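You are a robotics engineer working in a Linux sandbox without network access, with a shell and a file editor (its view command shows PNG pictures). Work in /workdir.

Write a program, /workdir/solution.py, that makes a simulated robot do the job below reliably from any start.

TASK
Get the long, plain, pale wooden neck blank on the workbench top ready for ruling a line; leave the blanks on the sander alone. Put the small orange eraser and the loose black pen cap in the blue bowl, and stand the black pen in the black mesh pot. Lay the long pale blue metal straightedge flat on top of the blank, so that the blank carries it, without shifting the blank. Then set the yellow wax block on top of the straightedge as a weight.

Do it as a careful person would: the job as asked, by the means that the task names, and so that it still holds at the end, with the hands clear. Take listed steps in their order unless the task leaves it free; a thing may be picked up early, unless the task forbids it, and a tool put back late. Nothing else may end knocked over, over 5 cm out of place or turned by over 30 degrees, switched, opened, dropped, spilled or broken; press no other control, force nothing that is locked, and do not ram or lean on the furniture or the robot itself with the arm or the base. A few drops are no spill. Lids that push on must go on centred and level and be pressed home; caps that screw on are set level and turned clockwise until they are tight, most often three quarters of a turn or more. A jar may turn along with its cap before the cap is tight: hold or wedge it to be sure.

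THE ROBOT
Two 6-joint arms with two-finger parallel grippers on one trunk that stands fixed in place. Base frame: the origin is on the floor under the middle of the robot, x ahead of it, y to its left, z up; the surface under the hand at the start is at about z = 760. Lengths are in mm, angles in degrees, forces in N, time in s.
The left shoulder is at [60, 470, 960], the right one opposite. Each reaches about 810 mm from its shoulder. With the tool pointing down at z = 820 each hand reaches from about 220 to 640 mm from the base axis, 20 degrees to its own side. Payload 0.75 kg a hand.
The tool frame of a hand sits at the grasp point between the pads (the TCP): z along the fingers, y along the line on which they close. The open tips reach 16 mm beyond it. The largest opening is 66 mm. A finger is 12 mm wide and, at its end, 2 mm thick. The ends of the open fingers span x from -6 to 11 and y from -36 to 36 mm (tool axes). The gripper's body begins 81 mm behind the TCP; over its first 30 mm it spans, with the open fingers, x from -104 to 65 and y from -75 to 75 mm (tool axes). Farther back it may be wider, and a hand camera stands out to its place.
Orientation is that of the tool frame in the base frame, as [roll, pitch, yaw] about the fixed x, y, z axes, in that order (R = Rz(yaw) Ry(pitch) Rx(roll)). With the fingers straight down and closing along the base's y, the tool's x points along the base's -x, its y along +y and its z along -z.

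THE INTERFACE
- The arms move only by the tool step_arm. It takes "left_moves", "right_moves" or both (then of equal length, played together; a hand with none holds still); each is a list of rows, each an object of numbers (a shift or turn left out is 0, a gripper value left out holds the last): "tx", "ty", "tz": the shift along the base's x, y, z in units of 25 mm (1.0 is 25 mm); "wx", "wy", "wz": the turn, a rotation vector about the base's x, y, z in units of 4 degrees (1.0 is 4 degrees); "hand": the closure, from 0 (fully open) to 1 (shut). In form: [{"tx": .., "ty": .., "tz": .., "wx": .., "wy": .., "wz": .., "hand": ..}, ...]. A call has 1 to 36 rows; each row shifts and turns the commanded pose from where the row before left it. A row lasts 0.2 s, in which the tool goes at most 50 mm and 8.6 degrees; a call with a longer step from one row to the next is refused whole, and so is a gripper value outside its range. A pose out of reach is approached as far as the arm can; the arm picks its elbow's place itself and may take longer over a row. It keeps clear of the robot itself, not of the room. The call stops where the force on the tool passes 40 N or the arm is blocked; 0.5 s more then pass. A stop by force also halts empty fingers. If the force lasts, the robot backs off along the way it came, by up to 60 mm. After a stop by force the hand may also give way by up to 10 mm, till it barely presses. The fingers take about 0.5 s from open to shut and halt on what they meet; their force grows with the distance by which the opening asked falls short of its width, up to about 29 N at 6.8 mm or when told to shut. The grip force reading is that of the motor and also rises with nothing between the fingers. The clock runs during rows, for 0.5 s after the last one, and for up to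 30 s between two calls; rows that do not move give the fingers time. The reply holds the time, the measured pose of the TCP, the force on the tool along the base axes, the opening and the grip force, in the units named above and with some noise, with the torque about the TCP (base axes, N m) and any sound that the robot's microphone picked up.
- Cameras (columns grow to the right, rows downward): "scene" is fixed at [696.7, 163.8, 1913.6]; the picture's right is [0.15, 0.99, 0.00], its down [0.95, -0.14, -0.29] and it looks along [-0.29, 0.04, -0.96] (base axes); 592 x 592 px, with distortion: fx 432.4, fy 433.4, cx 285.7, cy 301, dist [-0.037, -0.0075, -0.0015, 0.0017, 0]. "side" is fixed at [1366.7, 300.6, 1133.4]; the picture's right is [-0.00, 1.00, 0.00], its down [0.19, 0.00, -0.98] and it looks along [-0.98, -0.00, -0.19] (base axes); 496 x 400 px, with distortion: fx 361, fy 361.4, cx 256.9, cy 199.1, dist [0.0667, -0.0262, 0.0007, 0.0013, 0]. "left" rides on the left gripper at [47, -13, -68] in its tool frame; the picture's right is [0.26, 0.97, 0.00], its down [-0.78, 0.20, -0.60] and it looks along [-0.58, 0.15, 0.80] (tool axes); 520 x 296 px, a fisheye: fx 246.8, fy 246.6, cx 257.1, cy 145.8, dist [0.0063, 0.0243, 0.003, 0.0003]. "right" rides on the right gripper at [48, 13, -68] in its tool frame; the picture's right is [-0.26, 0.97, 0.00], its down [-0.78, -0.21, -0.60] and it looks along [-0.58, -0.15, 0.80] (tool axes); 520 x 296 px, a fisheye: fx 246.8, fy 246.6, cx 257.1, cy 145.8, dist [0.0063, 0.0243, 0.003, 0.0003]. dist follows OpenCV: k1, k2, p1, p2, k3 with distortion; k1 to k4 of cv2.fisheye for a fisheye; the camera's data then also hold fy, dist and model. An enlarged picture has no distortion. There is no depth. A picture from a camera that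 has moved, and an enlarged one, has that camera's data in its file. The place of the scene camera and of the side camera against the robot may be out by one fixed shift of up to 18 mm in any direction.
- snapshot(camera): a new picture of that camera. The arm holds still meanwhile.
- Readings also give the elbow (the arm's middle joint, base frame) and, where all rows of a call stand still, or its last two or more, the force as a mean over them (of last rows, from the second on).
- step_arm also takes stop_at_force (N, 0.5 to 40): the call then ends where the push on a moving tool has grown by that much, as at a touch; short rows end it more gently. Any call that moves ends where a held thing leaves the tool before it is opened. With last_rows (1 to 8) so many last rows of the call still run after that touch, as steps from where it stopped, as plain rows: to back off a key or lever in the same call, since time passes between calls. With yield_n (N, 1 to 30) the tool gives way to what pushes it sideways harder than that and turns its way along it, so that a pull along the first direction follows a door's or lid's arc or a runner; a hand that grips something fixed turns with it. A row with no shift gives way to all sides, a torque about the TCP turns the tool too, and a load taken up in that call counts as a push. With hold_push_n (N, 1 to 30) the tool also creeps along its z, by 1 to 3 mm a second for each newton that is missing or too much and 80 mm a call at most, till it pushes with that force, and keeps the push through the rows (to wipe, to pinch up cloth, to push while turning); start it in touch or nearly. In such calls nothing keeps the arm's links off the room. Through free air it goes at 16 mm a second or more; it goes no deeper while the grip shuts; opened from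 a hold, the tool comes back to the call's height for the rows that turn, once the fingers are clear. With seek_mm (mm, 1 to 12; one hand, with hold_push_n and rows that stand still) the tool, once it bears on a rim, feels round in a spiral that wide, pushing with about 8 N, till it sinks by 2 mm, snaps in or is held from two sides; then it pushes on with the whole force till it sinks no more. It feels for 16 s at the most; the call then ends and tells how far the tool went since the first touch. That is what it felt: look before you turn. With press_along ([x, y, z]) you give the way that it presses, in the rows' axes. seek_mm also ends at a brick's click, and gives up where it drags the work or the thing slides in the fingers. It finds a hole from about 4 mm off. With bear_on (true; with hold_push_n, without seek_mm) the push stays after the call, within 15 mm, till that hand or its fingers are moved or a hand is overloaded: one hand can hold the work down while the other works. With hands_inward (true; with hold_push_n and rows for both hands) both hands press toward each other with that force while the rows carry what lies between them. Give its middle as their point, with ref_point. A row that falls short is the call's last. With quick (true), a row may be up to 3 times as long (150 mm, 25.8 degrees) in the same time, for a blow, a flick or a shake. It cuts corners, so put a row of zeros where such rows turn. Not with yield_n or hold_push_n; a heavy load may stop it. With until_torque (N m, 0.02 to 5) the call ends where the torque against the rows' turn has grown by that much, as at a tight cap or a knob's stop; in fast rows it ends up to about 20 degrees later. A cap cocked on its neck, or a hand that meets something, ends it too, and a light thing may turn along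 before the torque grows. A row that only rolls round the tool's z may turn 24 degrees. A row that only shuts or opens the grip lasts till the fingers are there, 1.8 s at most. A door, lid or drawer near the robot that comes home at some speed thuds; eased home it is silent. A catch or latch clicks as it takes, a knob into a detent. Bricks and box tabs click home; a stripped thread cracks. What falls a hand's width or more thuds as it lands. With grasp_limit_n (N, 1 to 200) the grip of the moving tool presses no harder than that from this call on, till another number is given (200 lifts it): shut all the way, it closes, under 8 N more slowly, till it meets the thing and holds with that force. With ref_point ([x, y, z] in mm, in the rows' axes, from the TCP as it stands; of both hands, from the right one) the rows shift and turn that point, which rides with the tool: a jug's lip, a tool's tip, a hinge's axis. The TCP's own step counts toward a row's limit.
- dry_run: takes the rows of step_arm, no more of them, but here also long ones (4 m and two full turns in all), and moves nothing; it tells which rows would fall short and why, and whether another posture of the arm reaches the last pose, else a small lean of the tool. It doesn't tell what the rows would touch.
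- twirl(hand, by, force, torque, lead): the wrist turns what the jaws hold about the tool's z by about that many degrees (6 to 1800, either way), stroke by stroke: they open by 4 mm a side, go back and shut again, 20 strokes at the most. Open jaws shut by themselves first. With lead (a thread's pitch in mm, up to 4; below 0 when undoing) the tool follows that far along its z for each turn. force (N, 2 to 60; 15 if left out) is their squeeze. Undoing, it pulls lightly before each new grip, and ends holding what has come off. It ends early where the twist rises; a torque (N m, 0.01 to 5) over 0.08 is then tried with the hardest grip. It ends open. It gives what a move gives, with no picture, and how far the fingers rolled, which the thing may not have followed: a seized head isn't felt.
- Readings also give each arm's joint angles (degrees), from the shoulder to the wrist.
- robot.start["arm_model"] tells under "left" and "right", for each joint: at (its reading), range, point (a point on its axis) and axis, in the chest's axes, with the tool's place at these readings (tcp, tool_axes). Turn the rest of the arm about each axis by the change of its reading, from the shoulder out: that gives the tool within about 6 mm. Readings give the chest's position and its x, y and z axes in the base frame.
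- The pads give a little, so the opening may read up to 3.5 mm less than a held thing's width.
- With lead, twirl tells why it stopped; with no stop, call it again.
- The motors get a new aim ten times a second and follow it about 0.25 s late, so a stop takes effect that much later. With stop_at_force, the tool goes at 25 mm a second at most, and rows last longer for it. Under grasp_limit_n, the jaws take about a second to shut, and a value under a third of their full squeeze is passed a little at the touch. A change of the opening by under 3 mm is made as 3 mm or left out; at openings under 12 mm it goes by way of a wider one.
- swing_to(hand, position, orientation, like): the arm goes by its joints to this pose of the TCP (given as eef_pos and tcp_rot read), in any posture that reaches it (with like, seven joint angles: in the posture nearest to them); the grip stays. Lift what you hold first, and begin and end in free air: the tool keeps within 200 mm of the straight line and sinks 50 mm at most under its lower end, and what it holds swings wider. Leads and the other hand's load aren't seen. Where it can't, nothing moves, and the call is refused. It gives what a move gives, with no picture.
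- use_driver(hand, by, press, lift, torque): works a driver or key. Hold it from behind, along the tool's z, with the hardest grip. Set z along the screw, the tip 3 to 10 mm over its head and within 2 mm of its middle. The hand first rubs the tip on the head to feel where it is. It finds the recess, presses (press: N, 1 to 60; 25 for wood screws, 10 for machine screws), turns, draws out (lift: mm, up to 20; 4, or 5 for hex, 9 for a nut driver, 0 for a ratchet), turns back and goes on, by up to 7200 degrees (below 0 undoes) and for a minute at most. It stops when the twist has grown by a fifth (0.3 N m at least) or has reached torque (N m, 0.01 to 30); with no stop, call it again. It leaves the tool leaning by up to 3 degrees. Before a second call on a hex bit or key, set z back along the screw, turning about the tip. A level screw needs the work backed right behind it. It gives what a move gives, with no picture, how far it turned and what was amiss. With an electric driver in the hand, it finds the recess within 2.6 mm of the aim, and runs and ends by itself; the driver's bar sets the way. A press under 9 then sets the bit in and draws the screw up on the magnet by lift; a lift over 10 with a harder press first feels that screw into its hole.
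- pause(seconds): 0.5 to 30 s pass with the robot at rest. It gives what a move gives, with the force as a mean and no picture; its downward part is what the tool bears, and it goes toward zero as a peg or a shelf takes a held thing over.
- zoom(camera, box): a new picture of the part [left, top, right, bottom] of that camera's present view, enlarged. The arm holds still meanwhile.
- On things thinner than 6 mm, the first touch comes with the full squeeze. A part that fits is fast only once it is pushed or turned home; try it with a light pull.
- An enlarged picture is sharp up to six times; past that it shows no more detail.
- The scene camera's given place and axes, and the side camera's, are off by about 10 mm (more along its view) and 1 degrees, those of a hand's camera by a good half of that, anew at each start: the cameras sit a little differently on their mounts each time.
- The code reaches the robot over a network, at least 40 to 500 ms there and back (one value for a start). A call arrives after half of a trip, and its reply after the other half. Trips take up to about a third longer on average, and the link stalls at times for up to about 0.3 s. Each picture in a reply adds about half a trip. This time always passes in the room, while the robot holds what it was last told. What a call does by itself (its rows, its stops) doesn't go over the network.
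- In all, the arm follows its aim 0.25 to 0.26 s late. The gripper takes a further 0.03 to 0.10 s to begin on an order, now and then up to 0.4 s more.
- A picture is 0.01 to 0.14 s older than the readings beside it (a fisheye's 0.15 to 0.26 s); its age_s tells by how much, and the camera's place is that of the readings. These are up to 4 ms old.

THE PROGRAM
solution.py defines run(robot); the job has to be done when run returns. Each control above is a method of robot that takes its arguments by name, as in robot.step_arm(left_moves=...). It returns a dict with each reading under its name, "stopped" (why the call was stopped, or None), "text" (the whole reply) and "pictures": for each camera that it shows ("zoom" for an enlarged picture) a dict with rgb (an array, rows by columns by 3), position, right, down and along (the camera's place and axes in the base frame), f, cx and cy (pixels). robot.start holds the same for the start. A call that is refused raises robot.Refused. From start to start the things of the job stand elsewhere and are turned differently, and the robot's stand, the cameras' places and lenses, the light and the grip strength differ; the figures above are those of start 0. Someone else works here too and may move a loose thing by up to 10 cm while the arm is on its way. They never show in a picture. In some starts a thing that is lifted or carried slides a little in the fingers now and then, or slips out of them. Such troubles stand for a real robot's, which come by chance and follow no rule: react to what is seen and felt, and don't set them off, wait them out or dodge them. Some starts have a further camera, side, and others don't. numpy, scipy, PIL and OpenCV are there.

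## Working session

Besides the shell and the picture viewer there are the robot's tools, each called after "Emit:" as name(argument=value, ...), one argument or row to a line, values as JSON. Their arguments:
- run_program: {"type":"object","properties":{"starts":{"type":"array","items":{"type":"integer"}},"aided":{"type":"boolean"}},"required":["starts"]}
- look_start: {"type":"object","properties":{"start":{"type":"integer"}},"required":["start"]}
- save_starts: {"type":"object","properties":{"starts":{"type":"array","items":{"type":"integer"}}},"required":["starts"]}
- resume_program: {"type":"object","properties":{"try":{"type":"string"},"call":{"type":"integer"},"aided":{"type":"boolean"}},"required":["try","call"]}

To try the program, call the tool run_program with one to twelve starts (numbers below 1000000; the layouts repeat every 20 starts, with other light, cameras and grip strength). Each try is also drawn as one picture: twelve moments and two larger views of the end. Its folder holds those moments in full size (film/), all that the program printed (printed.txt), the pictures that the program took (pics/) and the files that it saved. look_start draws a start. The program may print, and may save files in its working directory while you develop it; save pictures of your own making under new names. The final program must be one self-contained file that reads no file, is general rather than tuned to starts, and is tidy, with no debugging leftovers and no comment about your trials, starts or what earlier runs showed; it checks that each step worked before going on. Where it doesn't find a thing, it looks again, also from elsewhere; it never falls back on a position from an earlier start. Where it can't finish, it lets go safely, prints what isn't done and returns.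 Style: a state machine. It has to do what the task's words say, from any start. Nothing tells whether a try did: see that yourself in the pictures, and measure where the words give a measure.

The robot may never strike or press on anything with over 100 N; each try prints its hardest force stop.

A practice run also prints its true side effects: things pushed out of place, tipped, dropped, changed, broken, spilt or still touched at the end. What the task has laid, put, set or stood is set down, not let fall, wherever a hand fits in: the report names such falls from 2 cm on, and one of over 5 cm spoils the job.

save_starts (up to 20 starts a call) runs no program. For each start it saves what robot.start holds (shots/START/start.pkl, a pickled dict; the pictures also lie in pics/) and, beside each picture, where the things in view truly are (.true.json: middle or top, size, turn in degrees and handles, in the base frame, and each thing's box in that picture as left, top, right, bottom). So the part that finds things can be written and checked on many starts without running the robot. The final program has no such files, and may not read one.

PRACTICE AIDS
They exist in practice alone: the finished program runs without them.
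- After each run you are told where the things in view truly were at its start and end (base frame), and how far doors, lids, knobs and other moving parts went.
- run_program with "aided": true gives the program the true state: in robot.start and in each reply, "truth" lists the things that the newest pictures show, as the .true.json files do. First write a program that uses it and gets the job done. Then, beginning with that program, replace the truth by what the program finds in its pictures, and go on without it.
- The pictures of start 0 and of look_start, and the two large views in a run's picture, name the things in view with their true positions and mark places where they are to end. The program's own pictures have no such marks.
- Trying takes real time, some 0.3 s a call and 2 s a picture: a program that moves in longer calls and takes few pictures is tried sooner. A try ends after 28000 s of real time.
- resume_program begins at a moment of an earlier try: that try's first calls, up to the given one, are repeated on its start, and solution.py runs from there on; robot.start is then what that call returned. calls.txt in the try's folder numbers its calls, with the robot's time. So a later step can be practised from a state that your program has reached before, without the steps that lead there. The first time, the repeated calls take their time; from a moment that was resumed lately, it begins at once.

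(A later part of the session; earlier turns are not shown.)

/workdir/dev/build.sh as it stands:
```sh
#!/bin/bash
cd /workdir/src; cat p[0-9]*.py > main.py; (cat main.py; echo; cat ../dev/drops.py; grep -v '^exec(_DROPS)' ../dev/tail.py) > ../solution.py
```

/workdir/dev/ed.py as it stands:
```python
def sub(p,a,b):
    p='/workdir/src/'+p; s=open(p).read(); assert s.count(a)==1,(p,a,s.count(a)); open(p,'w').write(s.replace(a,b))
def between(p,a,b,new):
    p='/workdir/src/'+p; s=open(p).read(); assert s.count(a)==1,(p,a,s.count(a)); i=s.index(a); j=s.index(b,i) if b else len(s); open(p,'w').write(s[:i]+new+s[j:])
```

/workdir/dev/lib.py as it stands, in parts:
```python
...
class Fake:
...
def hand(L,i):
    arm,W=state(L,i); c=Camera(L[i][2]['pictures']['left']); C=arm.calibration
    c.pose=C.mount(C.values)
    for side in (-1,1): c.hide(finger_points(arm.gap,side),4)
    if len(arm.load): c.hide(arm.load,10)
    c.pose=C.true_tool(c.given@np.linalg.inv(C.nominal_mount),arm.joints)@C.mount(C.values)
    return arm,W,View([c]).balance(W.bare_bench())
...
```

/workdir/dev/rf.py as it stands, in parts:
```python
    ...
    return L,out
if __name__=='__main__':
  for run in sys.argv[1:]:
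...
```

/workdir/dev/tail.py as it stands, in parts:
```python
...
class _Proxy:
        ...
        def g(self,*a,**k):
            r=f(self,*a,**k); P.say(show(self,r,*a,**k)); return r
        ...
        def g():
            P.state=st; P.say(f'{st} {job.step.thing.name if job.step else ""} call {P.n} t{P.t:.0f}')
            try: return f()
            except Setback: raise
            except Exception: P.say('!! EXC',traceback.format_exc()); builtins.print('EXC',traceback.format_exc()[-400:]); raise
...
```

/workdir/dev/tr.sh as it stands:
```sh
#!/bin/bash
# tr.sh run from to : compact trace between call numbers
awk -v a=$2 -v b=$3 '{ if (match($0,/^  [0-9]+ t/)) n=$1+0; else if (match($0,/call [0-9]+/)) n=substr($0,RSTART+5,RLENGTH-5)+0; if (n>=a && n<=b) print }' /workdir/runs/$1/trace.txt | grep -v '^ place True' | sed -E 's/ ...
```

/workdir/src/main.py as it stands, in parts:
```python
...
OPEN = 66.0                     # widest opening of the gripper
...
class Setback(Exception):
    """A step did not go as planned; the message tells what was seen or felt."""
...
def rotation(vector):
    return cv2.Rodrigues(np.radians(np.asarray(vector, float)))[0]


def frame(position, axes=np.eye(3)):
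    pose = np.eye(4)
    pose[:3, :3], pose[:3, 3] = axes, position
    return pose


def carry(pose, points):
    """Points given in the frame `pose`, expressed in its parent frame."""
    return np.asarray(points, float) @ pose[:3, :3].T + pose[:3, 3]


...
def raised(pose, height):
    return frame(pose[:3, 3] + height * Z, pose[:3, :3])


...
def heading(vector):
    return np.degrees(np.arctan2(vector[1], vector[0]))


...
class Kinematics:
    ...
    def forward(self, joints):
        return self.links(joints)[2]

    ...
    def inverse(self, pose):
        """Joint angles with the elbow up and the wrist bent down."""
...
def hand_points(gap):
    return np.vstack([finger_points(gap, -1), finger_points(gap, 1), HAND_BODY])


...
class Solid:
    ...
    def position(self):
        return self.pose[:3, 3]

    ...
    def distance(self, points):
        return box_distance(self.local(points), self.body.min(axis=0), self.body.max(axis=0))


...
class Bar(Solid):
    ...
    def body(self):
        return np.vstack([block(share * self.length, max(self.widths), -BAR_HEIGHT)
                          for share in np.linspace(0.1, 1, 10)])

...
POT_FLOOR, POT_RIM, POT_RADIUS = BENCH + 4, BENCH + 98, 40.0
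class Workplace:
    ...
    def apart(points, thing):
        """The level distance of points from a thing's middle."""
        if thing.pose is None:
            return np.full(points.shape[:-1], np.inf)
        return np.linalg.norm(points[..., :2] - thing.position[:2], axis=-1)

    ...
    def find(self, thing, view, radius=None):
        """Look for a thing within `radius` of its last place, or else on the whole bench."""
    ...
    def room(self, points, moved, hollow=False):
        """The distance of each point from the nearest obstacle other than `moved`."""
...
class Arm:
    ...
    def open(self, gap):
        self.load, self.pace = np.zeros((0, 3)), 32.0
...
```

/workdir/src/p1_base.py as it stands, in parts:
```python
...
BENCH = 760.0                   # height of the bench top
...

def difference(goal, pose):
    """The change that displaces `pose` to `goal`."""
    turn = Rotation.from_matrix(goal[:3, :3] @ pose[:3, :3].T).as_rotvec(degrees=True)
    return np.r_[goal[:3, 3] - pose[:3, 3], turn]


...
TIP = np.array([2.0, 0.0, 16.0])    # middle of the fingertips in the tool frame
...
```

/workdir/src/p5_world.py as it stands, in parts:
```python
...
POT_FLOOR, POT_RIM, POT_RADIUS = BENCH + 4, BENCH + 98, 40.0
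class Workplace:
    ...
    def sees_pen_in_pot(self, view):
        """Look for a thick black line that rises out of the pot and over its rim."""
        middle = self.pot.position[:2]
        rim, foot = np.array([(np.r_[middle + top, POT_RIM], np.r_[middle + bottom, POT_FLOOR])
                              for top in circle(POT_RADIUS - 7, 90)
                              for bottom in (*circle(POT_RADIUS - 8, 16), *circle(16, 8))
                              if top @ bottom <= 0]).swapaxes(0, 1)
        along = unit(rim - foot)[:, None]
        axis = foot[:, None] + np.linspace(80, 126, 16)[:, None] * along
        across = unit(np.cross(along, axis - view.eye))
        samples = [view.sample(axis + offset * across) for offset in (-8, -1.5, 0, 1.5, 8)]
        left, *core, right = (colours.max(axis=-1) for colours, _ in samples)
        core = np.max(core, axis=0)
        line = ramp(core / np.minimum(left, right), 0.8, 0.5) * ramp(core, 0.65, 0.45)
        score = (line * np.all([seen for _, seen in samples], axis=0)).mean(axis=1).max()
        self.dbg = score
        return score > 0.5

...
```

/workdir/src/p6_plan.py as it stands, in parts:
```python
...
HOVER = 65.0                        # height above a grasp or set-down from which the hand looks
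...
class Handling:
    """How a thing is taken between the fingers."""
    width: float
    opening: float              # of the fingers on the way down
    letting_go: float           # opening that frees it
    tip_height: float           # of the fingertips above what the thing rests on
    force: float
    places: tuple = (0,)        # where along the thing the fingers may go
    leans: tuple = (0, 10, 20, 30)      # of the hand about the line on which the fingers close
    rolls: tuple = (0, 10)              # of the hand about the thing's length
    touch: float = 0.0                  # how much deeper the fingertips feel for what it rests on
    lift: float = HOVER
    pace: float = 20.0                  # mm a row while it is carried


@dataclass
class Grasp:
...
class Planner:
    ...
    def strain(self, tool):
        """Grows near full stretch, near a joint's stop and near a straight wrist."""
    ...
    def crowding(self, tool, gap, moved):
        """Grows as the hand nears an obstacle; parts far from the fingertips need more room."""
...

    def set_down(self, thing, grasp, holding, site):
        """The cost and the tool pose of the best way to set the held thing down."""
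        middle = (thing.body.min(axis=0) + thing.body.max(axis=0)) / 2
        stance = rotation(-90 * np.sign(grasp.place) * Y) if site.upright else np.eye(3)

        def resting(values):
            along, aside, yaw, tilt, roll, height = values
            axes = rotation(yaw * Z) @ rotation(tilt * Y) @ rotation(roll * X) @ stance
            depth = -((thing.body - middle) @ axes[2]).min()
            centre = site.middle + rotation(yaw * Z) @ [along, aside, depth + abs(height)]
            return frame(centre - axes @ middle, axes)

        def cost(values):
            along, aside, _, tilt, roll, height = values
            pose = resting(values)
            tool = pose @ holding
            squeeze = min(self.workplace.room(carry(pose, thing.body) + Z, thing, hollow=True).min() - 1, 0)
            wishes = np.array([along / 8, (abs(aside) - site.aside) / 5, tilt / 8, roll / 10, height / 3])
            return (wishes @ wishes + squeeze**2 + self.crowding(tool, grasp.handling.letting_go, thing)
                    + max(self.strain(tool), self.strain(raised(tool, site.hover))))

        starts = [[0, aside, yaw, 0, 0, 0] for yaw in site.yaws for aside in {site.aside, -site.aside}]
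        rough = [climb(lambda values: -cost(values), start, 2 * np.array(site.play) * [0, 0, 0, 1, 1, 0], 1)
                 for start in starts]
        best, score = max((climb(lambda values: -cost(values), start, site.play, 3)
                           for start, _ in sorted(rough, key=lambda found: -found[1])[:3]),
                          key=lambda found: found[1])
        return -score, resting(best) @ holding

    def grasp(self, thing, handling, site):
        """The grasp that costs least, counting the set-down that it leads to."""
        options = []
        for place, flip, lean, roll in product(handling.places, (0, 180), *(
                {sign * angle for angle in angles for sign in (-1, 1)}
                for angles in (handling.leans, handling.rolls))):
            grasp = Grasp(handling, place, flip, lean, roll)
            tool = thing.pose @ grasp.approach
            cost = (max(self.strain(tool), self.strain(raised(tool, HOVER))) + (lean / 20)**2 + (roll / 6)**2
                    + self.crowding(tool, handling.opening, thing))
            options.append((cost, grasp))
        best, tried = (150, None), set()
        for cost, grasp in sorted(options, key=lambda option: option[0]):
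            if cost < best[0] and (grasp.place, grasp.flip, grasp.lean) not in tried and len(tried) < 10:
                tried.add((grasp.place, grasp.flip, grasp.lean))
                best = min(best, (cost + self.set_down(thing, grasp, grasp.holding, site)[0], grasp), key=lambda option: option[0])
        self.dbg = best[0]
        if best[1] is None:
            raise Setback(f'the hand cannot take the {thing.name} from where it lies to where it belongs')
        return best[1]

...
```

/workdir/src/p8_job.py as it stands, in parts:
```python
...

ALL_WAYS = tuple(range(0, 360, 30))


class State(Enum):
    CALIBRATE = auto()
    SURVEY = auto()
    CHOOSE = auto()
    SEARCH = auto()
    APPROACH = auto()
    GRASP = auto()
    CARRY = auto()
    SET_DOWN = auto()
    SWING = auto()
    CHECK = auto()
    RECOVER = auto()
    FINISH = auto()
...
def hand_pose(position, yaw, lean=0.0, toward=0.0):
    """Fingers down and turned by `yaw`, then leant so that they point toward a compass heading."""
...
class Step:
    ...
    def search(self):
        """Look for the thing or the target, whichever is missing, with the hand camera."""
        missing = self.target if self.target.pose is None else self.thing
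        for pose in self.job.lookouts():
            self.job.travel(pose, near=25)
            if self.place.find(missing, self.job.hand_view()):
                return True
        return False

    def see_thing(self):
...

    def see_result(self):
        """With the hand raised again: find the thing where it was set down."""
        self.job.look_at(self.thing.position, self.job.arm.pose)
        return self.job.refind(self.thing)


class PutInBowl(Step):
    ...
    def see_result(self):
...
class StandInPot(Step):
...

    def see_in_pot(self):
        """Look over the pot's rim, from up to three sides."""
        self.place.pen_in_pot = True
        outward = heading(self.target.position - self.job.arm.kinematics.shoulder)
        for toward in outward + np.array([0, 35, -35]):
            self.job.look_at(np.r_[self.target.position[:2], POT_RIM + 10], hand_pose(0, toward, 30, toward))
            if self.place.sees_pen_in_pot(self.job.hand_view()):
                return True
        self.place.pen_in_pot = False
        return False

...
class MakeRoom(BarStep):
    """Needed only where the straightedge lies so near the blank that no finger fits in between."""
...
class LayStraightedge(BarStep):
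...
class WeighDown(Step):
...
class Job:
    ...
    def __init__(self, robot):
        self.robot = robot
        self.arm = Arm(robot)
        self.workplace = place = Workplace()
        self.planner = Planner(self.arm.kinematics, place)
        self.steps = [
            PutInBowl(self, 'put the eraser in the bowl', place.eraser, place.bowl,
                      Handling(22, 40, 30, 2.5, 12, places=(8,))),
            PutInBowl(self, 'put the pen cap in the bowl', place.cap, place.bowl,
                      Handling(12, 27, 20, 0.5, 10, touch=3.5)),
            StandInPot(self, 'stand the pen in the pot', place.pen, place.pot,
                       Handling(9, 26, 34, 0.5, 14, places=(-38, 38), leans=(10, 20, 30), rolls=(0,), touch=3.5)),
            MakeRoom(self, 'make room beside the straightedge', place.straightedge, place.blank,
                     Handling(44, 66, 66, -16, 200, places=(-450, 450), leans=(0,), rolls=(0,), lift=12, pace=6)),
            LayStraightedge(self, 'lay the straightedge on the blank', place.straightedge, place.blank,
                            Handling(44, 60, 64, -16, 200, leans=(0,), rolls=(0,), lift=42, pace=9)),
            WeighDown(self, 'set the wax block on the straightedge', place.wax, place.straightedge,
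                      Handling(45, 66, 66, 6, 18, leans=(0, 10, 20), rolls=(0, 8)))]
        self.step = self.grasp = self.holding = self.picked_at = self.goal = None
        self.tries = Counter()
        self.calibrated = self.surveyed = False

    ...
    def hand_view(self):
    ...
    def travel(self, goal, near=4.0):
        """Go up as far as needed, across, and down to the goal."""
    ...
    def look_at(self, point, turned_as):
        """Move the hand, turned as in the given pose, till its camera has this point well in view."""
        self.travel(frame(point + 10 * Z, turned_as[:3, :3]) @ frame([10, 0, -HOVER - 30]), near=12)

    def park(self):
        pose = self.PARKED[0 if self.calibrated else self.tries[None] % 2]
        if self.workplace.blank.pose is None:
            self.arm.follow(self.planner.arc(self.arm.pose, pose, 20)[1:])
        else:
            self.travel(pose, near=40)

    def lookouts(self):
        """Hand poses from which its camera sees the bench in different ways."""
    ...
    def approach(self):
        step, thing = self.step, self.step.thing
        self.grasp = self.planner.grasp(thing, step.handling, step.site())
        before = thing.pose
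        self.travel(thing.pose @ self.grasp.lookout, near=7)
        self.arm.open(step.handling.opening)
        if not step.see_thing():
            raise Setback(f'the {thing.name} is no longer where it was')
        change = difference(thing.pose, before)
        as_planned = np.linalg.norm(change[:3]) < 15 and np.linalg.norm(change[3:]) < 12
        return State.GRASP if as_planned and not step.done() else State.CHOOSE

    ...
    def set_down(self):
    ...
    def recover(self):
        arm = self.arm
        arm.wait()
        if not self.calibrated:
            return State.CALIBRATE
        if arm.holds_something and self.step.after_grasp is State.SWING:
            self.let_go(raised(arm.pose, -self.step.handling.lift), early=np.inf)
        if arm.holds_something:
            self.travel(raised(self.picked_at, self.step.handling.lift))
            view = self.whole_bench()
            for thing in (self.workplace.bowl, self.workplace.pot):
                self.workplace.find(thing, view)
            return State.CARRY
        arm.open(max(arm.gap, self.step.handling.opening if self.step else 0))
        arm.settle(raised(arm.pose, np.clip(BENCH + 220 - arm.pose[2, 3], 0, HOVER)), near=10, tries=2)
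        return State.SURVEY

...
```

View /workdir/runs/013_start8/film.png

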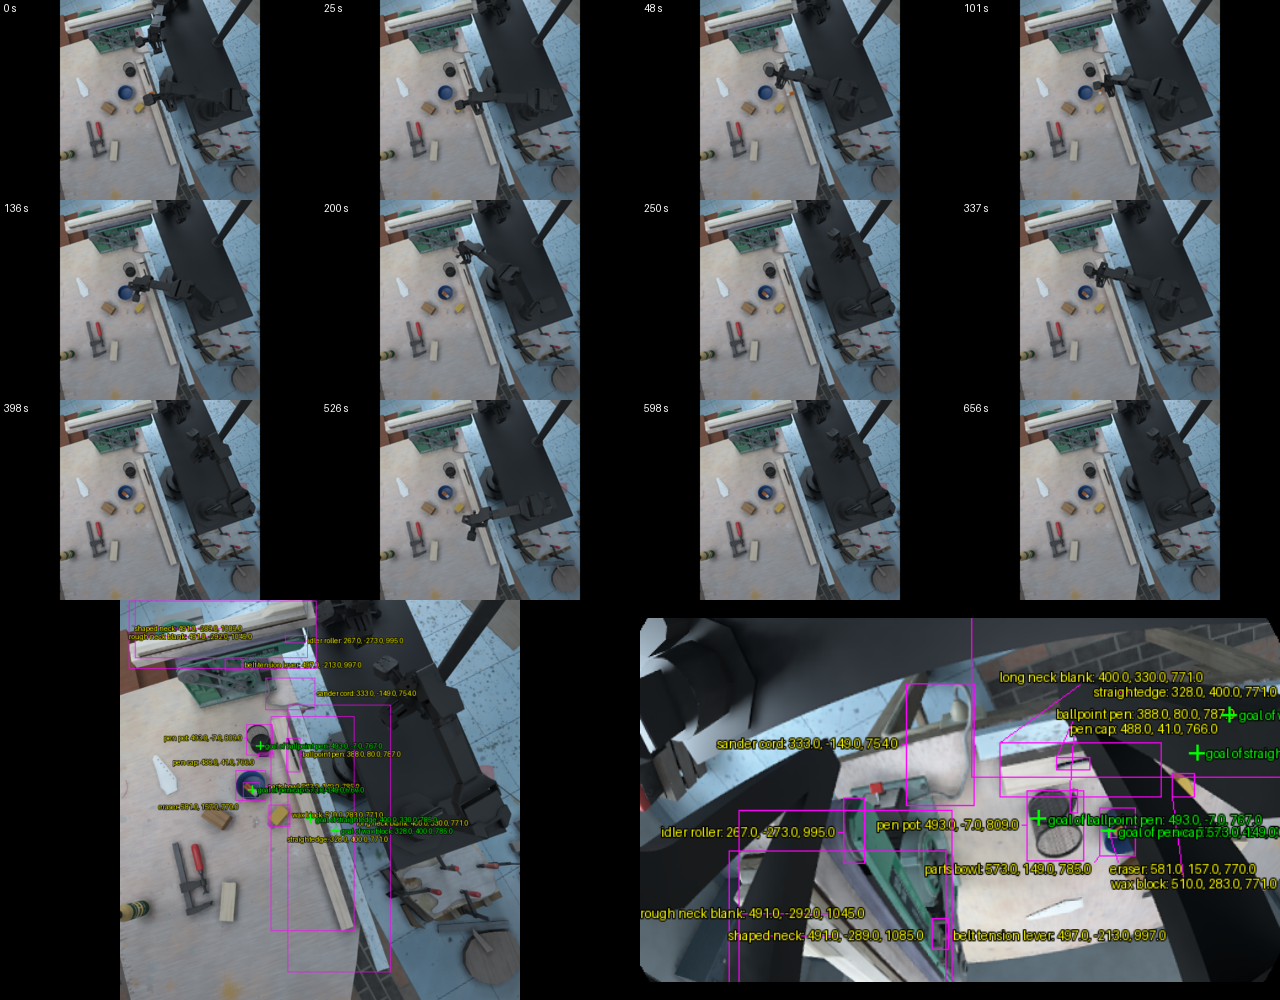

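```bash
cd /workdir/dev; cat lib.py; grep -n '## drop' ../runs/013_start11/trace.txt; grep -E '^ find pen ' ../runs/013_start11/trace.txt | tail -2; grep -E '^ find pot ' ../runs/013_start11/trace.txt | tail -1; cat tp.py | head -30
```

```text
import sys,pickle,cv2,numpy as np
sys.path.insert(0,'/workdir/src')
from main import *
np.set_printoptions(precision=2,suppress=True,linewidth=200)
def load(run): return pickle.load(open(f'/workdir/runs/{run}/log.pkl','rb'))
class Fake:
    def __init__(s,start): s.start=start
def state(L,i):
    """arm and workplace as they were just after call i had been digested"""
    arm=Arm(Fake(L[0][2])); W=Workplace()
    r=next(L[k][2] for k in range(i,-1,-1) if 'left_eef_pos' in L[k][2]); arm.read(r)
    nxt=L[min(i+1,len(L)-1)][3]; arm.calibration.values=nxt['values']; arm.calibration.local=nxt['local']; arm.load=L[i][3]['load']
    for t in W.things+[W.blank,W.straightedge]: t.pose=L[i][3]['poses'][t.name]
    return arm,W
def hand(L,i):
    arm,W=state(L,i); c=Camera(L[i][2]['pictures']['left']); C=arm.calibration
    c.pose=C.mount(C.values)
    for side in (-1,1): c.hide(finger_points(arm.gap,side),4)
    if len(arm.load): c.hide(arm.load,10)
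    c.pose=C.true_tool(c.given@np.linalg.inv(C.nominal_mount),arm.joints)@C.mount(C.values)
    return arm,W,View([c]).balance(W.bare_bench())
def scene(L,i):
    """scene view whose snapshot is call i"""
    arm,W=state(L,i); it=iter(range(i,len(L)))
    class R:
        def snapshot(s,**k): return L[next(it)][2]
        zoom=snapshot
    arm.robot=R(); n=0
    while i+n+1<len(L) and L[i+n+1][0]=='zoom': n+=1
    return arm,W,View(arm.scene_cameras([np.array([400.,300,760])]*n)).balance(W.bare_bench())
def anyview(L,i): return hand(L,i) if L[i][1]['camera']=='left' else scene(L,i)
47:## drop ('eraser', 'CARRY', 0.56, 12) 7 16
161:## drop ('pen cap', 'CARRY', 0.78, 12) 16 24
244:## drop ('pen', 'CARRY', 0.97, 12) 32 36
 find pen scene True q[0.88 0.88 0.88 0.  ] [508.4 -46.5 760. ] yaw 2.23 true [507.0, -36.0, 765.0] yaw 93.0 tilt 90 z[759.0, 771.0]
 find pen cap scene True q[0.74 0.74 0.   0.  ] [581.4 152.3 763. ] yaw -0.74 true [574.0, 163.0, 770.0] yaw -92.0 tilt 91 z[761.0, 779.0]
 find pot scene True q[0.95 0.95 0.94 0.94] [ 506.3 -106.7  760. ] yaw 0.00 true [511.0, -96.0, 809.0] yaw -160.0 tilt 0 z[760.0, 858.0]
from tb import *
H={'eraser':Handling(22,40,30,2.5,12,(8,)),'pen cap':Handling(12,28,20,1.5,10,(0,)),'pen':Handling(9,26,34,1.0,12,(-38,38),(10,20,30),(0,)),'wax block':Handling(45,66,60,6,15,(0,),(0,10,20),(0,8))}
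def world(s):
    T=truth(s); W=Workplace(); c=lambda n:T[n]['centre']
    b=np.array(c('long neck blank'))
    W.blank.pose=frame([*b[:2],782],rotation(90*Z)); W.straightedge.pose=frame([b[0]-72,b[1]+70,782],rotation(90*Z))
    W.eraser.pose=frame(b+[-14,-119,11]); W.cap.pose=frame(b+[-6,-372,11]); W.pen.pose=frame(b+[-12,-250,11],rotation(90*Z))
    W.wax.pose=frame([*c('wax block')[:2],760],rotation(T['wax block']['yaw']*Z)); W.bowl.pose=frame([*c('parts bowl')[:2],760]); W.pot.pose=frame([*c('pen pot')[:2],760]); return W
for s in map(int,sys.argv[1:]):
    W=world(s); K=Kinematics(pickle.load(open(f'../shots/{s}/start.pkl','rb'))); P=Planner(K,W); Y12=tuple(range(0,360,30))
    for th,site in ((W.eraser,Site(W.bowl.position+3*Z,Y12,(5,5,10,6,6,4),11)),(W.cap,Site(W.bowl.position+3*Z,Y12,(5,5,10,6,6,4),18)),(W.pen,Site(W.pot.position+4*Z,Y12,(4,4,10,6,6,0),0,True,118)),(W.wax,Site(W.blank.pose[:3,3]+[0,40,22],(90,270),(15,0,0,0,0,0)))):
        if th is W.wax: W.straightedge.pose=frame(W.blank.pose[:3,3]+[0,70,22],rotation(90*Z)); W.pen_in_pot=True; W.pen.pose=None
        t0=time.time(); g=P.grasp(th,H[th.name],site); t1=time.time()-t0; c,tool=P.set_down(th,g,site); a=th.pose@g.approach
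        th.pose=tool@np.linalg.inv(g.holding)
        print(s,th.name[:6],f'{P.dbg:.0f}/{c:.0f}',(g.place,g.flip,g.lean,g.roll),f'r{np.linalg.norm(K.to_wrist(a)):.0f}',K.inverse(a)[3:].astype(int),f'-> r{np.linalg.norm(K.to_wrist(tool)):.0f}',K.inverse(tool)[3:].astype(int),'lean',int(np.degrees(np.arccos(-tool[2,2]))),'tilt',np.degrees(np.arcsin(th.pose[2,:2])).astype(int),'off',(carry(th.pose,th.body).mean(0)-site.middle).astype(int),f'crowd {P.crowding(tool,g.handling.letting_go,th)**.5:.1f} {t1:.1f}s')
```

```bash
cd /workdir/dev; cat > e_.py <<'EOF'
from ed import *
P='p6_plan.py'
sub(P,"""    pace: float = 20.0                  # mm a row while it is carried
""","""    pace: float = 20.0                  # mm a row while it is carried
    cramped: dict = None                # other values of the above, for when it lies close to something
""")
between(P,"    def grasp(self, thing, handling, site):",None,'''    def grasps(self, thing, handling, surcharge):
        """All ways to take the thing, each with its cost."""
        leans, rolls = ({sign * angle for angle in angles for sign in (-1, 1)}
                        for angles in (handling.leans, handling.rolls))
        for place, flip, lean, roll in product(handling.places, (0, 180), leans, rolls):
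            grasp = Grasp(handling, place, flip, lean, roll)
            tool = thing.pose @ grasp.approach
            yield (surcharge + max(self.strain(tool), self.strain(raised(tool, HOVER))) + (lean / 20)**2
                   + (roll / 6)**2 + self.crowding(tool, handling.opening, thing)), grasp

    def grasp(self, thing, handling, site):
        """The grasp that costs least, counting the set-down that it leads to."""
        options = list(self.grasps(thing, handling, 0))
        if handling.cramped:
            options += self.grasps(thing, replace(handling, **handling.cramped), 25)
        best, least, tried = None, 200, set()
        for cost, grasp in sorted(options, key=lambda option: option[0]):
            kind = (grasp.place, grasp.flip, grasp.lean)
            if cost < least and kind not in tried and len(tried) < 16:
                tried.add(kind)
                cost += self.set_down(thing, grasp, grasp.holding, site)[0]
                if cost < least:
                    best, least = grasp, cost
        self.dbg = least
        if best is None:
            raise Setback(f'the hand cannot take the {thing.name} from where it lies to where it belongs')
        return best

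    def arc(self, start, goal, count, bend=0.0):
        """Poses from start to goal as the joints swing evenly, bent aside by a share of the distance."""
        first, last = self.kinematics.inverse(start), self.kinematics.inverse(goal)
        chord = goal[:3, 3] - start[:3, 3]
        poses = []
        for share in np.linspace(0, 1, count):
            pose = self.kinematics.forward(first + share * (last - first))
            pose[2, 3] = start[2, 3] + share * chord[2]
            poses.append(frame(bend * np.sin(np.pi * share) * np.cross(Z, chord)) @ pose)
        return poses

    def lowest_arc(self, start, goal, bend, points, moved):
        """The lowest arc on which these points of the tool frame keep clear of everything."""
        low, high = sorted((start[2, 3], goal[2, 3]))
        for margin in (14 if moved else 22, 6, 0):
            for height in np.arange(low, max(high, 1030) + 6, 6):
                poses = self.arc(*(raised(pose, max(height - pose[2, 3], 0)) for pose in (start, goal)), 40, bend)
                if self.workplace.room(np.vstack([carry(pose, points) for pose in poses]), moved).min() > margin:
                    return poses
        return poses

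    def way(self, start, goal, gap, load, moved):
        """A clear way for the hand. A held thing, with the points `load`, goes round the pot, not over it."""
        def cost(bend, poses):
            positions = np.array(poses)[:, :3, 3]
            berth = self.workplace.apart(positions, self.workplace.pot).min()
            return 30 * abs(bend) + positions[:, 2].mean() - min(berth, 100) + max(map(self.strain, poses[::4]))

        points = np.vstack([hand_points(gap), load])
        ways = {bend: self.lowest_arc(start, goal, bend, points, moved)
                for bend in ((0, -0.2, 0.2, -0.4, 0.4) if moved else (0,))}
        return min(ways.items(), key=lambda way: cost(*way))[1]


''')
P='p8_job.py'
between(P,"        self.steps = [\n","        self.step = self.grasp",'''        self.steps = [
            PutInBowl(self, 'put the eraser in the bowl', place.eraser, place.bowl, ERASER),
            PutInBowl(self, 'put the pen cap in the bowl', place.cap, place.bowl, CAP),
            StandInPot(self, 'stand the pen in the pot', place.pen, place.pot, PEN),
            MakeRoom(self, 'make room beside the straightedge', place.straightedge, place.blank, BAR_END),
            LayStraightedge(self, 'lay the straightedge on the blank', place.straightedge, place.blank, BAR),
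            WeighDown(self, 'set the wax block on the straightedge', place.wax, place.straightedge, WAX)]
''')
sub(P,"""ALL_WAYS = tuple(range(0, 360, 30))
""","""ALL_WAYS = tuple(range(0, 360, 30))

ERASER = Handling(width=22, opening=40, letting_go=30, tip_height=2.5, force=12, places=(8,),
                  cramped=dict(opening=30, places=(-8, 8), leans=(0, 20, 40), rolls=(0, 10, 20)))
CAP = Handling(width=12, opening=27, letting_go=20, tip_height=0.5, force=10, touch=3.5,
               cramped=dict(opening=19, leans=(0, 20, 40), rolls=(0, 10, 20)))
PEN = Handling(width=9, opening=26, letting_go=34, tip_height=0.5, force=14, touch=3.5,
               places=(-38, 38), leans=(10, 20, 30), rolls=(0,),
               cramped=dict(opening=16, places=(-52, -25, 25, 52), leans=(10, 25, 40), rolls=(0, 10, 20)))
BAR = Handling(width=44, opening=60, letting_go=64, tip_height=-16, force=200,
               leans=(0,), rolls=(0,), lift=42, pace=9)
BAR_END = replace(BAR, opening=OPEN, letting_go=OPEN, places=(-450, 450), lift=12, pace=6)
WAX = Handling(width=45, opening=OPEN, letting_go=OPEN, tip_height=6, force=18, leans=(0, 10, 20), rolls=(0, 8),
               cramped=dict(opening=55, places=(-12, 0, 12), leans=(0, 15, 30), rolls=(0, 8, 16)))
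""")
sub(P,"self.arm.open(step.handling.opening)","self.arm.open(self.grasp.handling.opening)")
EOF
python3 e_.py; ./build.sh
cat > tp.py <<'EOF'
from lib import *
import json,time,glob
def truth(s):
    T={}
    for f in glob.glob(f'/workdir/shots/{s}/**/*.true.json',recursive=True):
        d=json.load(open(f)); d=d if isinstance(d,list) else d.get('things') or d.get('truth')
        for t in d: T[t['name']]=t
    return T
def world(s):
    T=truth(s); st=pickle.load(open(f'/workdir/shots/{s}/start.pkl','rb')); J=Job(Fake(st)); W=J.workplace; c=lambda n:T[n]['centre']
    b=np.array(c('long neck blank'))
    W.blank.pose=frame([*b[:2],782],rotation(90*Z)); W.straightedge.pose=frame([b[0]-72,b[1]+70,782],rotation(90*Z))
    W.eraser.pose=frame(b+[-14,-119,11]); W.cap.pose=frame(b+[-18,-372,11]); W.pen.pose=frame(b+[-12,-250,11],rotation(90*Z))
    W.wax.pose=frame([*c('wax block')[:2],760],rotation(T['wax block']['yaw']*Z)); W.bowl.pose=frame([*c('parts bowl')[:2],760]); W.pot.pose=frame([*c('pen pot')[:2],760]); return J,W
if __name__=='__main__':
  for s in map(int,sys.argv[1:]):
    J,W=world(s); P=J.planner; out=[]
    for step in [J.steps[i] for i in (0,1,2,5)]:
        th=step.thing
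        if th is W.wax: W.straightedge.pose=frame(W.blank.pose[:3,3]+[0,70,22],rotation(90*Z)); W.pen_in_pot=True; W.pen.pose=None
        site=step.site(); t0=time.time(); g=P.grasp(th,step.handling,site); c,tool=P.set_down(th,g,g.holding,site); t1=time.time()
        load=carry(np.linalg.inv(g.holding),th.body); way=np.array(P.way(raised(th.pose@g.approach,65),raised(tool,site.hover),g.handling.width,load,th)); t2=time.time()
        th.pose=tool@np.linalg.inv(g.holding); z=max(carry(p,load)[:,2].min() for p in way)-760
        out.append(f"{th.name[-3:]} {P.dbg:.0f} {g.place,g.flip,g.lean,g.roll}{'C' if g.handling is not step.handling else ''} z{z:.0f} b{W.apart(way[:,:3,3],W.pot).min():.0f} {t1-t0:.0f}+{t2-t1:.0f}s".replace(', ',','))
    print(s,' | '.join(out))
EOF
python3 tp.py 0 1 2 3 4 5 6 7 8 9 > o1.txt & python3 tp.py 10 11 12 13 14 15 16 17 18 19 > o3.txt; wait; cat o1.txt o3.txt
```

```text
0 ser 3 (8,0,-20,0) z87 b291 7+0s | cap 10 (0,0,-30,-10) z89 b143 4+0s | pen 7 (38,180,20,0) z159 b26 10+0s | ock 2 (0,180,0,8) z79 b437 0+0s
1 ser 3 (8,0,-20,0) z87 b228 7+0s | cap 11 (0,0,-30,-10) z89 b123 4+0s | pen 1 (38,180,20,0) z177 b13 5+1s | ock 0 (0,180,0,0) z79 b413 0+0s
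2 ser 1 (8,0,0,0) z87 b169 2+0s | cap 2 (0,0,0,0) z87 b135 3+0s | pen 1 (-38,180,-10,0) z118 b11 4+1s | ock 0 (0,0,0,0) z79 b296 0+0s
3 ser 1 (8,0,0,0) z87 b228 2+0s | cap 7 (0,180,-20,-10) z89 b103 3+0s | pen 1 (38,180,20,0) z177 b13 5+0s | ock 0 (0,0,0,0) z79 b370 0+0s
4 ser 1 (8,0,0,0) z87 b149 3+0s | cap 2 (0,0,-10,0) z87 b121 4+0s | pen 1 (-38,180,-10,0) z139 b14 4+1s | ock 0 (0,0,0,0) z79 b267 0+0s
5 ser 6 (8,0,-30,0) z87 b200 9+0s | cap 20 (0,180,-30,-10) z89 b144 4+1s | pen 2 (38,180,20,0) z177 b13 6+1s | ock 0 (0,180,0,0) z79 b339 0+0s
6 ser 1 (8,0,0,0) z87 b228 2+0s | cap 6 (0,0,-20,-10) z89 b137 3+0s | pen 3 (38,180,20,0) z159 b18 8+0s | ock 0 (0,180,0,0) z79 b416 0+0s
7 ser 6 (8,0,-30,0) z87 b158 8+0s | cap 23 (0,180,-10,-10) z89 b110 4+1s | pen 1 (38,180,20,0) z177 b13 4+1s | ock 2 (0,0,20,0) z79 b329 0+0s
8 ser 5 (8,0,-20,0) z87 b177 10+0s | cap 20 (0,180,-10,-10) z89 b116 4+1s | pen 1 (38,180,20,0) z177 b13 4+1s | ock 0 (0,0,0,0) z79 b292 0+0s
9 ser 9 (8,180,10,0) z87 b166 9+0s | cap 29 (0,180,-10,-10) z89 b132 5+1s | pen 2 (38,180,20,0) z189 b15 8+1s | ock 0 (0,0,0,0) z79 b343 0+0s
10 ser 1 (8,0,0,0) z87 b184 2+0s | cap 2 (0,0,0,0) z87 b144 3+0s | pen 1 (-38,180,-10,0) z183 b13 4+1s | ock 1 (0,180,0,0) z79 b362 0+0s
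11 ser 5 (8,0,-20,0) z87 b271 9+0s | cap 15 (0,180,-30,-10) z89 b130 4+0s | pen 3 (38,180,20,0) z171 b21 9+0s | ock 0 (0,180,0,0) z79 b432 0+0s
12 ser 5 (8,0,-20,0) z87 b257 9+0s | cap 17 (0,0,-30,-10) z89 b121 4+0s | pen 2 (38,180,20,0) z171 b18 7+0s | ock 0 (0,180,0,0) z79 b466 0+0s
13 ser 1 (8,0,0,0) z87 b191 3+0s | cap 10 (0,0,-20,-10) z89 b130 4+0s | pen 1 (38,180,20,0) z177 b13 4+0s | ock 0 (0,0,0,0) z79 b396 0+0s
14 ser 1 (8,0,0,0) z87 b144 2+0s | cap 6 (0,0,-20,-10) z89 b122 3+0s | pen 2 (38,0,10,0) z170 b11 6+0s | ock 0 (0,0,0,0) z79 b251 0+0s
15 ser 1 (8,0,0,0) z87 b148 5+0s | cap 10 (0,0,-20,-10) z89 b125 4+0s | pen 2 (38,180,20,0) z171 b15 6+0s | ock 0 (0,0,0,0) z79 b350 0+0s
16 ser 1 (8,0,0,0) z87 b142 2+0s | cap 9 (0,0,-20,-10) z89 b147 4+0s | pen 1 (38,180,20,0) z177 b13 5+0s | ock 0 (0,180,0,0) z79 b336 0+0s
17 ser 1 (8,0,0,0) z87 b239 2+0s | cap 10 (0,0,-20,-10) z89 b142 4+0s | pen 4 (38,180,20,0) z171 b21 8+0s | ock 0 (0,180,0,0) z79 b444 0+0s
18 ser 1 (8,0,0,0) z87 b174 2+0s | cap 9 (0,0,-20,-10) z89 b110 4+0s | pen 1 (38,180,20,0) z177 b13 4+1s | ock 0 (0,180,0,0) z79 b341 0+0s
19 ser 1 (8,0,0,0) z87 b221 2+0s | cap 10 (0,0,-20,-10) z89 b143 4+0s | pen 4 (38,180,20,0) z177 b22 9+1s | ock 0 (0,0,0,0) z79 b447 0+0s
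```

```bash
cd /workdir/dev; cat > e_.py <<'EOF'
from ed import *
P='p6_plan.py'
between(P,"    def arc(self, start, goal, count, bend=0.0):","    def way(self",'''    def arc(self, start, goal, points, bend=0.0):
        """Poses from start to goal as the joints swing evenly, bent aside by a share of the distance.

        The lowest of these points of the tool frame changes its height evenly, too.
        """
        first, last = self.kinematics.inverse(start), self.kinematics.inverse(goal)
        aside = bend * np.cross(Z, goal[:3, 3] - start[:3, 3])
        heights = np.linspace(bottom(start, points), bottom(goal, points), 40)
        poses = []
        for share, height in zip(np.linspace(0, 1, 40), heights):
            pose = frame(np.sin(np.pi * share) * aside) @ self.kinematics.forward(first + share * (last - first))
            poses.append(raised(pose, height - bottom(pose, points)))
        return poses

    def lowest_arc(self, start, goal, points, bend, moved):
        """The lowest arc on which these points of the tool frame keep clear of everything."""
        low, high = sorted(bottom(pose, points) for pose in (start, goal))
        for margin in (14 if moved else 22, 6, 0):
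            for height in np.arange(low, max(high, BENCH + 250) + 6, 6):
                ends = (raised(pose, max(height - bottom(pose, points), 0)) for pose in (start, goal))
                poses = self.arc(*ends, points, bend)
                if self.workplace.room(np.vstack([carry(pose, points) for pose in poses]), moved).min() > margin:
                    return poses
        return poses

''')
sub(P,"self.lowest_arc(start, goal, bend, points, moved)","self.lowest_arc(start, goal, points, bend, moved)")
sub('p1_base.py','''def difference(goal, pose):''','''def bottom(pose, points):
    """The height of the lowest of these points of the frame `pose`."""
    return carry(pose, points)[:, 2].min()


def difference(goal, pose):''')
sub('p5_world.py',"np.r_[middle + bottom, POT_FLOOR])","np.r_[middle + end, POT_FLOOR])")
sub('p5_world.py',"for bottom in (*circle","for end in (*circle")
sub('p5_world.py',"if top @ bottom <= 0","if top @ end <= 0")
sub('p8_job.py',"self.planner.arc(self.arm.pose, pose, 20)[1:]","self.planner.arc(self.arm.pose, pose, [TIP])[1:]")
EOF
python3 e_.py; ./build.sh
cat > tq.py <<'EOF'
from tp import *
rng=np.random.default_rng(int(sys.argv[1])); 
for s,k in ((11,2),(0,2),(8,2),(4,2),(7,1),(12,0)) if sys.argv[1]=='0' else ((17,2),(9,2),(3,2),(5,1),(9,0),(13,2)):
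    J,W=world(s); P=J.planner; step=J.steps[k]; th=step.thing; ob=step.target; out=[]
    if k==2: W.eraser.pose=W.cap.pose=None
    while len(out)<7:
        a=rng.uniform(0,2*np.pi); p=ob.position+rng.uniform(48,90)*np.array([np.cos(a),np.sin(a),0]); th.pose=frame(p,rotation(rng.uniform(0,360)*Z))
        L=np.ptp(th.body[:,0])/2; ax=carry(th.pose,np.outer(np.linspace(-L,L,20),X)); gap=W.apart(ax,ob).min()-(40 if k==2 else 50)-step.handling.width/2
        if gap<0 or ax[:,0].min()<W.blank.position[0]+36 or (k<2 and (p-ob.position)[0]>20): continue
        try: g=P.grasp(th,step.handling,step.site()); tool=th.pose@g.approach; r=f"{P.dbg:.0f}{'C' if g.handling is not step.handling else ''} s{P.strain(tool):.0f} c{P.crowding(tool,g.handling.opening,th)**.5:.0f}"
        except Setback: r='XX'
        out.append(f"[a{np.degrees(a):.0f} g{gap:.0f}: {r}]")
    print(s,th.name,*out,flush=True)
EOF
(python3 tp.py 0 9 10; python3 tq.py 0) > o1.txt & python3 tq.py 1 > o3.txt; wait; cat o1.txt o3.txt
```

```text
0 ser 3 (8,0,-20,0) z87 b291 7+0s | cap 10 (0,0,-30,-10) z89 b143 4+0s | pen 7 (38,180,20,0) z118 b26 10+0s | ock 2 (0,180,0,8) z79 b437 0+0s
9 ser 9 (8,180,10,0) z87 b166 9+0s | cap 29 (0,180,-10,-10) z89 b132 5+1s | pen 2 (38,180,20,0) z118 b15 7+0s | ock 0 (0,0,0,0) z79 b343 0+0s
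10 ser 1 (8,0,0,0) z87 b184 2+0s | cap 2 (0,0,0,0) z87 b144 3+0s | pen 1 (-38,180,-10,0) z118 b13 4+0s | ock 1 (0,180,0,0) z79 b362 0+0s
11 pen [a6 g5: XX] [a63 g18: 77C s38 c0] [a353 g23: XX] [a320 g13: XX] [a30 g35: 67C s23 c0] [a86 g32: 55C s15 c1] [a287 g13: XX]
0 pen [a72 g31: 17 s9 c0] [a38 g23: 62C s24 c0] [a342 g18: XX] [a179 g24: 36 s21 c3] [a149 g31: 41C s1 c0] [a336 g6: XX] [a334 g2: XX]
8 pen [a311 g5: XX] [a54 g44: 49C s0 c5] [a320 g13: XX] [a21 g2: XX] [a358 g12: XX] [a317 g35: XX] [a345 g40: XX]
4 pen [a310 g13: XX] [a206 g2: 54C s17 c0] [a352 g17: 148C s11 c10] [a26 g16: 88C s14 c7] [a261 g1: 79C s0 c6] [a276 g22: XX] [a26 g5: 101C s8 c8]
7 pen cap [a166 g5: 39 s1 c5] [a173 g6: 16 s0 c1] [a236 g4: 114C s10 c8] [a152 g17: 16 s0 c1] [a116 g0: 15 s0 c0] [a130 g3: 42 s0 c4] [a268 g4: XX]
12 eraser [a253 g20: 32 s0 c5] [a153 g8: 24 s0 c4] [a174 g3: 5 s0 c0] [a168 g19: 11 s1 c1] [a258 g13: 27 s19 c0] [a187 g6: 31 s1 c5] [a133 g7: 31 s0 c5]
17 pen [a298 g20: XX] [a101 g21: 25 s20 c1] [a100 g7: 35C s4 c0] [a280 g13: XX] [a22 g28: 156C s29 c9] [a213 g14: 144C s54 c8] [a183 g25: 38C s8 c0]
9 pen [a310 g10: XX] [a322 g17: XX] [a9 g2: XX] [a298 g29: XX] [a59 g8: 57 s15 c6] [a249 g9: 197C s14 c12] [a38 g29: 86C s10 c7]
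3 pen [a261 g28: 121 s41 c9] [a123 g12: 14 s12 c0] [a359 g14: 55C s14 c0] [a26 g10: 50C s3 c3] [a251 g4: 54C s7 c3] [a211 g20: 37C s0 c0] [a40 g6: 31 s28 c0]
5 pen cap [a113 g5: 48 s0 c6] [a273 g5: 74 s4 c7] [a182 g23: 18 s1 c2] [a178 g30: 13 s0 c0] [a131 g13: 17 s0 c1] [a140 g24: 18 s0 c1] [a279 g4: 159C s67 c7]
9 eraser [a155 g15: 40 s0 c5] [a78 g4: 50C s1 c4] [a232 g23: 74 s0 c7] [a100 g9: 30 s0 c4] [a249 g12: 66 s6 c6] [a103 g18: 20 s6 c0] [a262 g15: XX]
13 pen [a94 g19: 30C s0 c0] [a57 g15: 24 s1 c4] [a258 g24: 161C s72 c8] [a330 g35: XX] [a58 g33: 43 s1 c6] [a35 g5: 141C s0 c10] [a321 g2: XX]
```

```bash
cd /workdir/dev; cat > e_.py <<'EOF'
from ed import *
P='p8_job.py'
sub(P,'''        for pose in self.job.lookouts():
            self.job.travel(pose, near=25)
            if self.place.find(missing, self.job.hand_view()):
                return True
        return False
''','''        return any(self.place.find(missing, view) for view in self.job.search_views())
''')
between(P,"    def see_in_pot(self):","    def see_result(self):\n        \"\"\"The pen shows",'''    def see_in_pot(self):
        """Look over the pot's rim, keeping clear of the pen that may stand there."""
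        self.place.pen_in_pot = True
        views = self.job.views_round(np.r_[self.target.position[:2], POT_RIM + 10])
        self.place.pen_in_pot = any(map(self.place.sees_pen_in_pot, views))
        return self.place.pen_in_pot

''')
sub(P,'''        self.travel(frame(point + 10 * Z, turned_as[:3, :3]) @ frame([10, 0, -HOVER - 30]), near=12)
''','''        pose = frame(point + 10 * Z, turned_as[:3, :3]) @ frame([10, 0, -HOVER - 30])
        self.travel(self.planner.clear_above(pose, self.arm.gap), near=12)

    def views_round(self, point):
        """Hand pictures of a point from three sides."""
        outward = point[:2] - self.arm.kinematics.shoulder[:2]
        lean = np.interp(np.linalg.norm(outward), (350, 550), (0, 30))
        for toward in heading(outward) + np.array([0, 35, -35]):
            self.look_at(point, hand_pose(0, toward, lean, toward))
            yield self.hand_view()

    def search_views(self):
        """Hand pictures of the place where a thing last left the fingers, and then of the whole bench."""
        if self.lost_at is not None:
            yield from self.views_round(self.lost_at)
        for pose in self.lookouts():
            self.travel(self.planner.clear_above(pose, self.arm.gap), near=25)
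            yield self.hand_view()
''')
sub(P,"self.picked_at = self.goal = None","self.picked_at = self.goal = self.lost_at = None")
sub(P,'''        arm.open(max(arm.gap, self.step.handling.opening if self.step else 0))
''','''        if len(arm.load):
            self.lost_at = np.r_[arm.pose[:2, 3], BENCH]
        arm.open(max(arm.gap, self.grasp.handling.opening if self.grasp else 0))
''')
sub('p6_plan.py','''    def set_down(self, thing, grasp, holding, site):''','''    def clear_above(self, tool, gap):
        """This pose of the empty hand, raised as far as it takes to keep well clear of everything."""
        while self.crowding(raised(tool, -15), gap, None) > 0:
            tool = raised(tool, 10)
        return tool

    def set_down(self, thing, grasp, holding, site):''')
EOF
python3 e_.py; ./build.sh; ./tr.sh 013_start11 40 75 | grep -v -E 'find (pot|wax|pen|bowl)|bar '; grep -E '^(SEARCH|APPROACH|!!|##)' ../runs/013_start12/trace.txt | cut -c1-60 | tr '\n' ';'
```

```text
 40 t94 9r d [106.8 -20.5 -10.7] tip [500.6 179.1 842.9] F [-16 10 0] gap 21.5 held [ 2 9 17] tilt 10 z[832, 854]
 41 t96 2r d [0 0 0] tip [501.1 179.3 842.9] F [-6 4 3] gap 65.8 held [ 56 -14 80] tilt 0 z[760, 772]
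 42 t101 2r d [0 0 0] tip [502.7 180 843 ] F [-7 6 2] gap 0.0 held [ 57 -16 80] tilt 0 z[760, 772]
!! CARRY: a move was stopped: test drop
RECOVER eraser call 42 t101
 44 t103 2r d [0 0 0] tip [502.2 180.1 842.8] F [-13 10 -0] gap 40.0 
 45 t106 8r d [ 0.7 1.3 65.1] tip [500.5 180.8 895.6] F [ 4 -3 -1] gap 40.0 
 46 t107 6r d [ 1.3 -0.5 12.1] tip [502.5 179.3 907.4] F [ 12 -10 -0] gap 40.0 
SURVEY eraser call 46 t107
 47 t112 21r d [-392.6 17.9 225.2] tip [ 102 197.6 1148.3] F [ 1 -1 0] gap 40.0 
 find eraser scene True q[0.93 0.92 0.9 0.9 ] [470.4 193.6 760 ] yaw -109.93 true [467, 192, 766] yaw -109.0 tilt 0 z[760, 772]
CHOOSE eraser call 51 t112
APPROACH eraser call 51 t112
 grasp (8, 0, -20, 0) cost 5
 52 t132 23r d [ 363.9 26.8 -330.5] tip [474.2 217.6 817.9] F [-1 -0 1] gap 40.0 
 53 t133 2r d [0 0 0] tip [474.3 217.5 817.9] F [-1 -0 2] gap 40.0 
 find eraser hand True q[0.97 0.97 0.96 0.96] [470.4 193.6 760 ] yaw -109.93 true [467, 192, 766] yaw -109.0 tilt 0 z[760, 772]
GRASP eraser call 55 t133
 56 t138 8r d [ -6.8 -31.9 0.2] tip [468.7 186.2 818.3] F [ 1 -0 2] gap 40.0 
 57 t140 8r d [ -1.6 -0.3 -27.9] tip [463.7 186.7 788.7] F [1 0 0] gap 40.0 
 58 t142 7r d [ 3.6 -0.8 -13.2] tip [467.9 184.5 775.6] F [-6 0 -1] gap 40.0 
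 59 t144 7r d [-0.3 1.4 -6.6] tip [467.2 187 768.1] F [-6 3 -1] gap 40.0 
 60 t146 7r d [ 0.2 -1 -3.9] tip [468.7 185.6 764.9] F [ 0 -1 -1] gap 40.0 
 lowered err [ 1.03 -0.41 0.67 -0.31 -0.2 -0.33]
 61 t150 5r d [0 0 0] tip [468.4 186.1 764.6] F [ 4 -4 -1] gap 0.0 
!! GRASP: the fingers shut to 0 mm, which is not the width of the eraser
RECOVER eraser call 61 t150
 63 t153 2r d [0 0 0] tip [468.6 186.6 764.3] F [ 9 -2 -1] gap 40.0 
 64 t155 8r d [ 1.2 0.8 64.6] tip [468.7 187.1 824 ] F [13 -6 -2] gap 40.0 
SURVEY eraser call 64 t155
 65 t160 22r d [-358 4.1 314.5] tip [ 105.4 196.9 1143.7] F [-1 -1 0] gap 40.0 
 find eraser scene True q[0.92 0.92 0.9 0.9 ] [476.7 109.9 760 ] yaw -109.11 true [474, 109, 766] yaw -109.0 tilt 0 z[760, 772]
CHOOSE eraser call 69 t160
APPROACH eraser call 69 t160
 grasp (8, 0, -20, 0) cost 4
 70 t175 22r d [ 369.1 -55.2 -326.4] tip [480.8 133.4 818.9] F [ 4 -3 -0] gap 40.0 
 71 t176 2r d [0 0 0] tip [480.7 133.5 818.8] F [ 4 -3 -1] gap 40.0 
 find eraser hand True q[0.96 0.96 0.96 0.95] [476.5 110 760 ] yaw -110.76 true [474, 109, 766] yaw -109.0 tilt 0 z[760, 772]
GRASP eraser call 73 t176
 74 t181 8r d [ -6.6 -31.9 0.1] tip [473.3 105.5 815.1] F [ 3 -1 1] gap 40.0 
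 75 t183 8r d [ -0.1 -3.1 -26.4] tip [473.7 103.3 789.6] F [ 4 -2 1] gap 40.0 
APPROACH eraser call 27 t52;## drop ('eraser', 'CARRY', 0.23, 12) 3 18;!! CARRY: a move was stopped: test drop;APPROACH eraser call 49 t117;APPROACH eraser call 53 t139;APPROACH eraser call 58 t158;APPROACH eraser call 62 t171;APPROACH eraser call 67 t190;APPROACH eraser call 73 t210;APPROACH eraser call 77 t222;APPROACH eraser call 82 t241;APPROACH eraser call 86 t254;APPROACH eraser call 90 t268;APPROACH pen cap call 120 t336;## drop ('pen cap', 'CARRY', 0.64, 12) 11 20;!! CARRY: a move was stopped: test drop;APPROACH pen cap call 147 t407;APPROACH pen call 182 t487;## drop ('pen', 'CARRY', 0.69, 12) 19 31;!! CARRY: a move was stopped: test drop;APPROACH pen call 207 t554;APPROACH straightedge call 249 t656;APPROACH wax block call 283 t734;## drop ('wax block', 'CARRY', 0.17, 12) 4 25;!! CARRY: a move was stopped: test drop;APPROACH wax block call 306 t785;!! All steps are done.;
```

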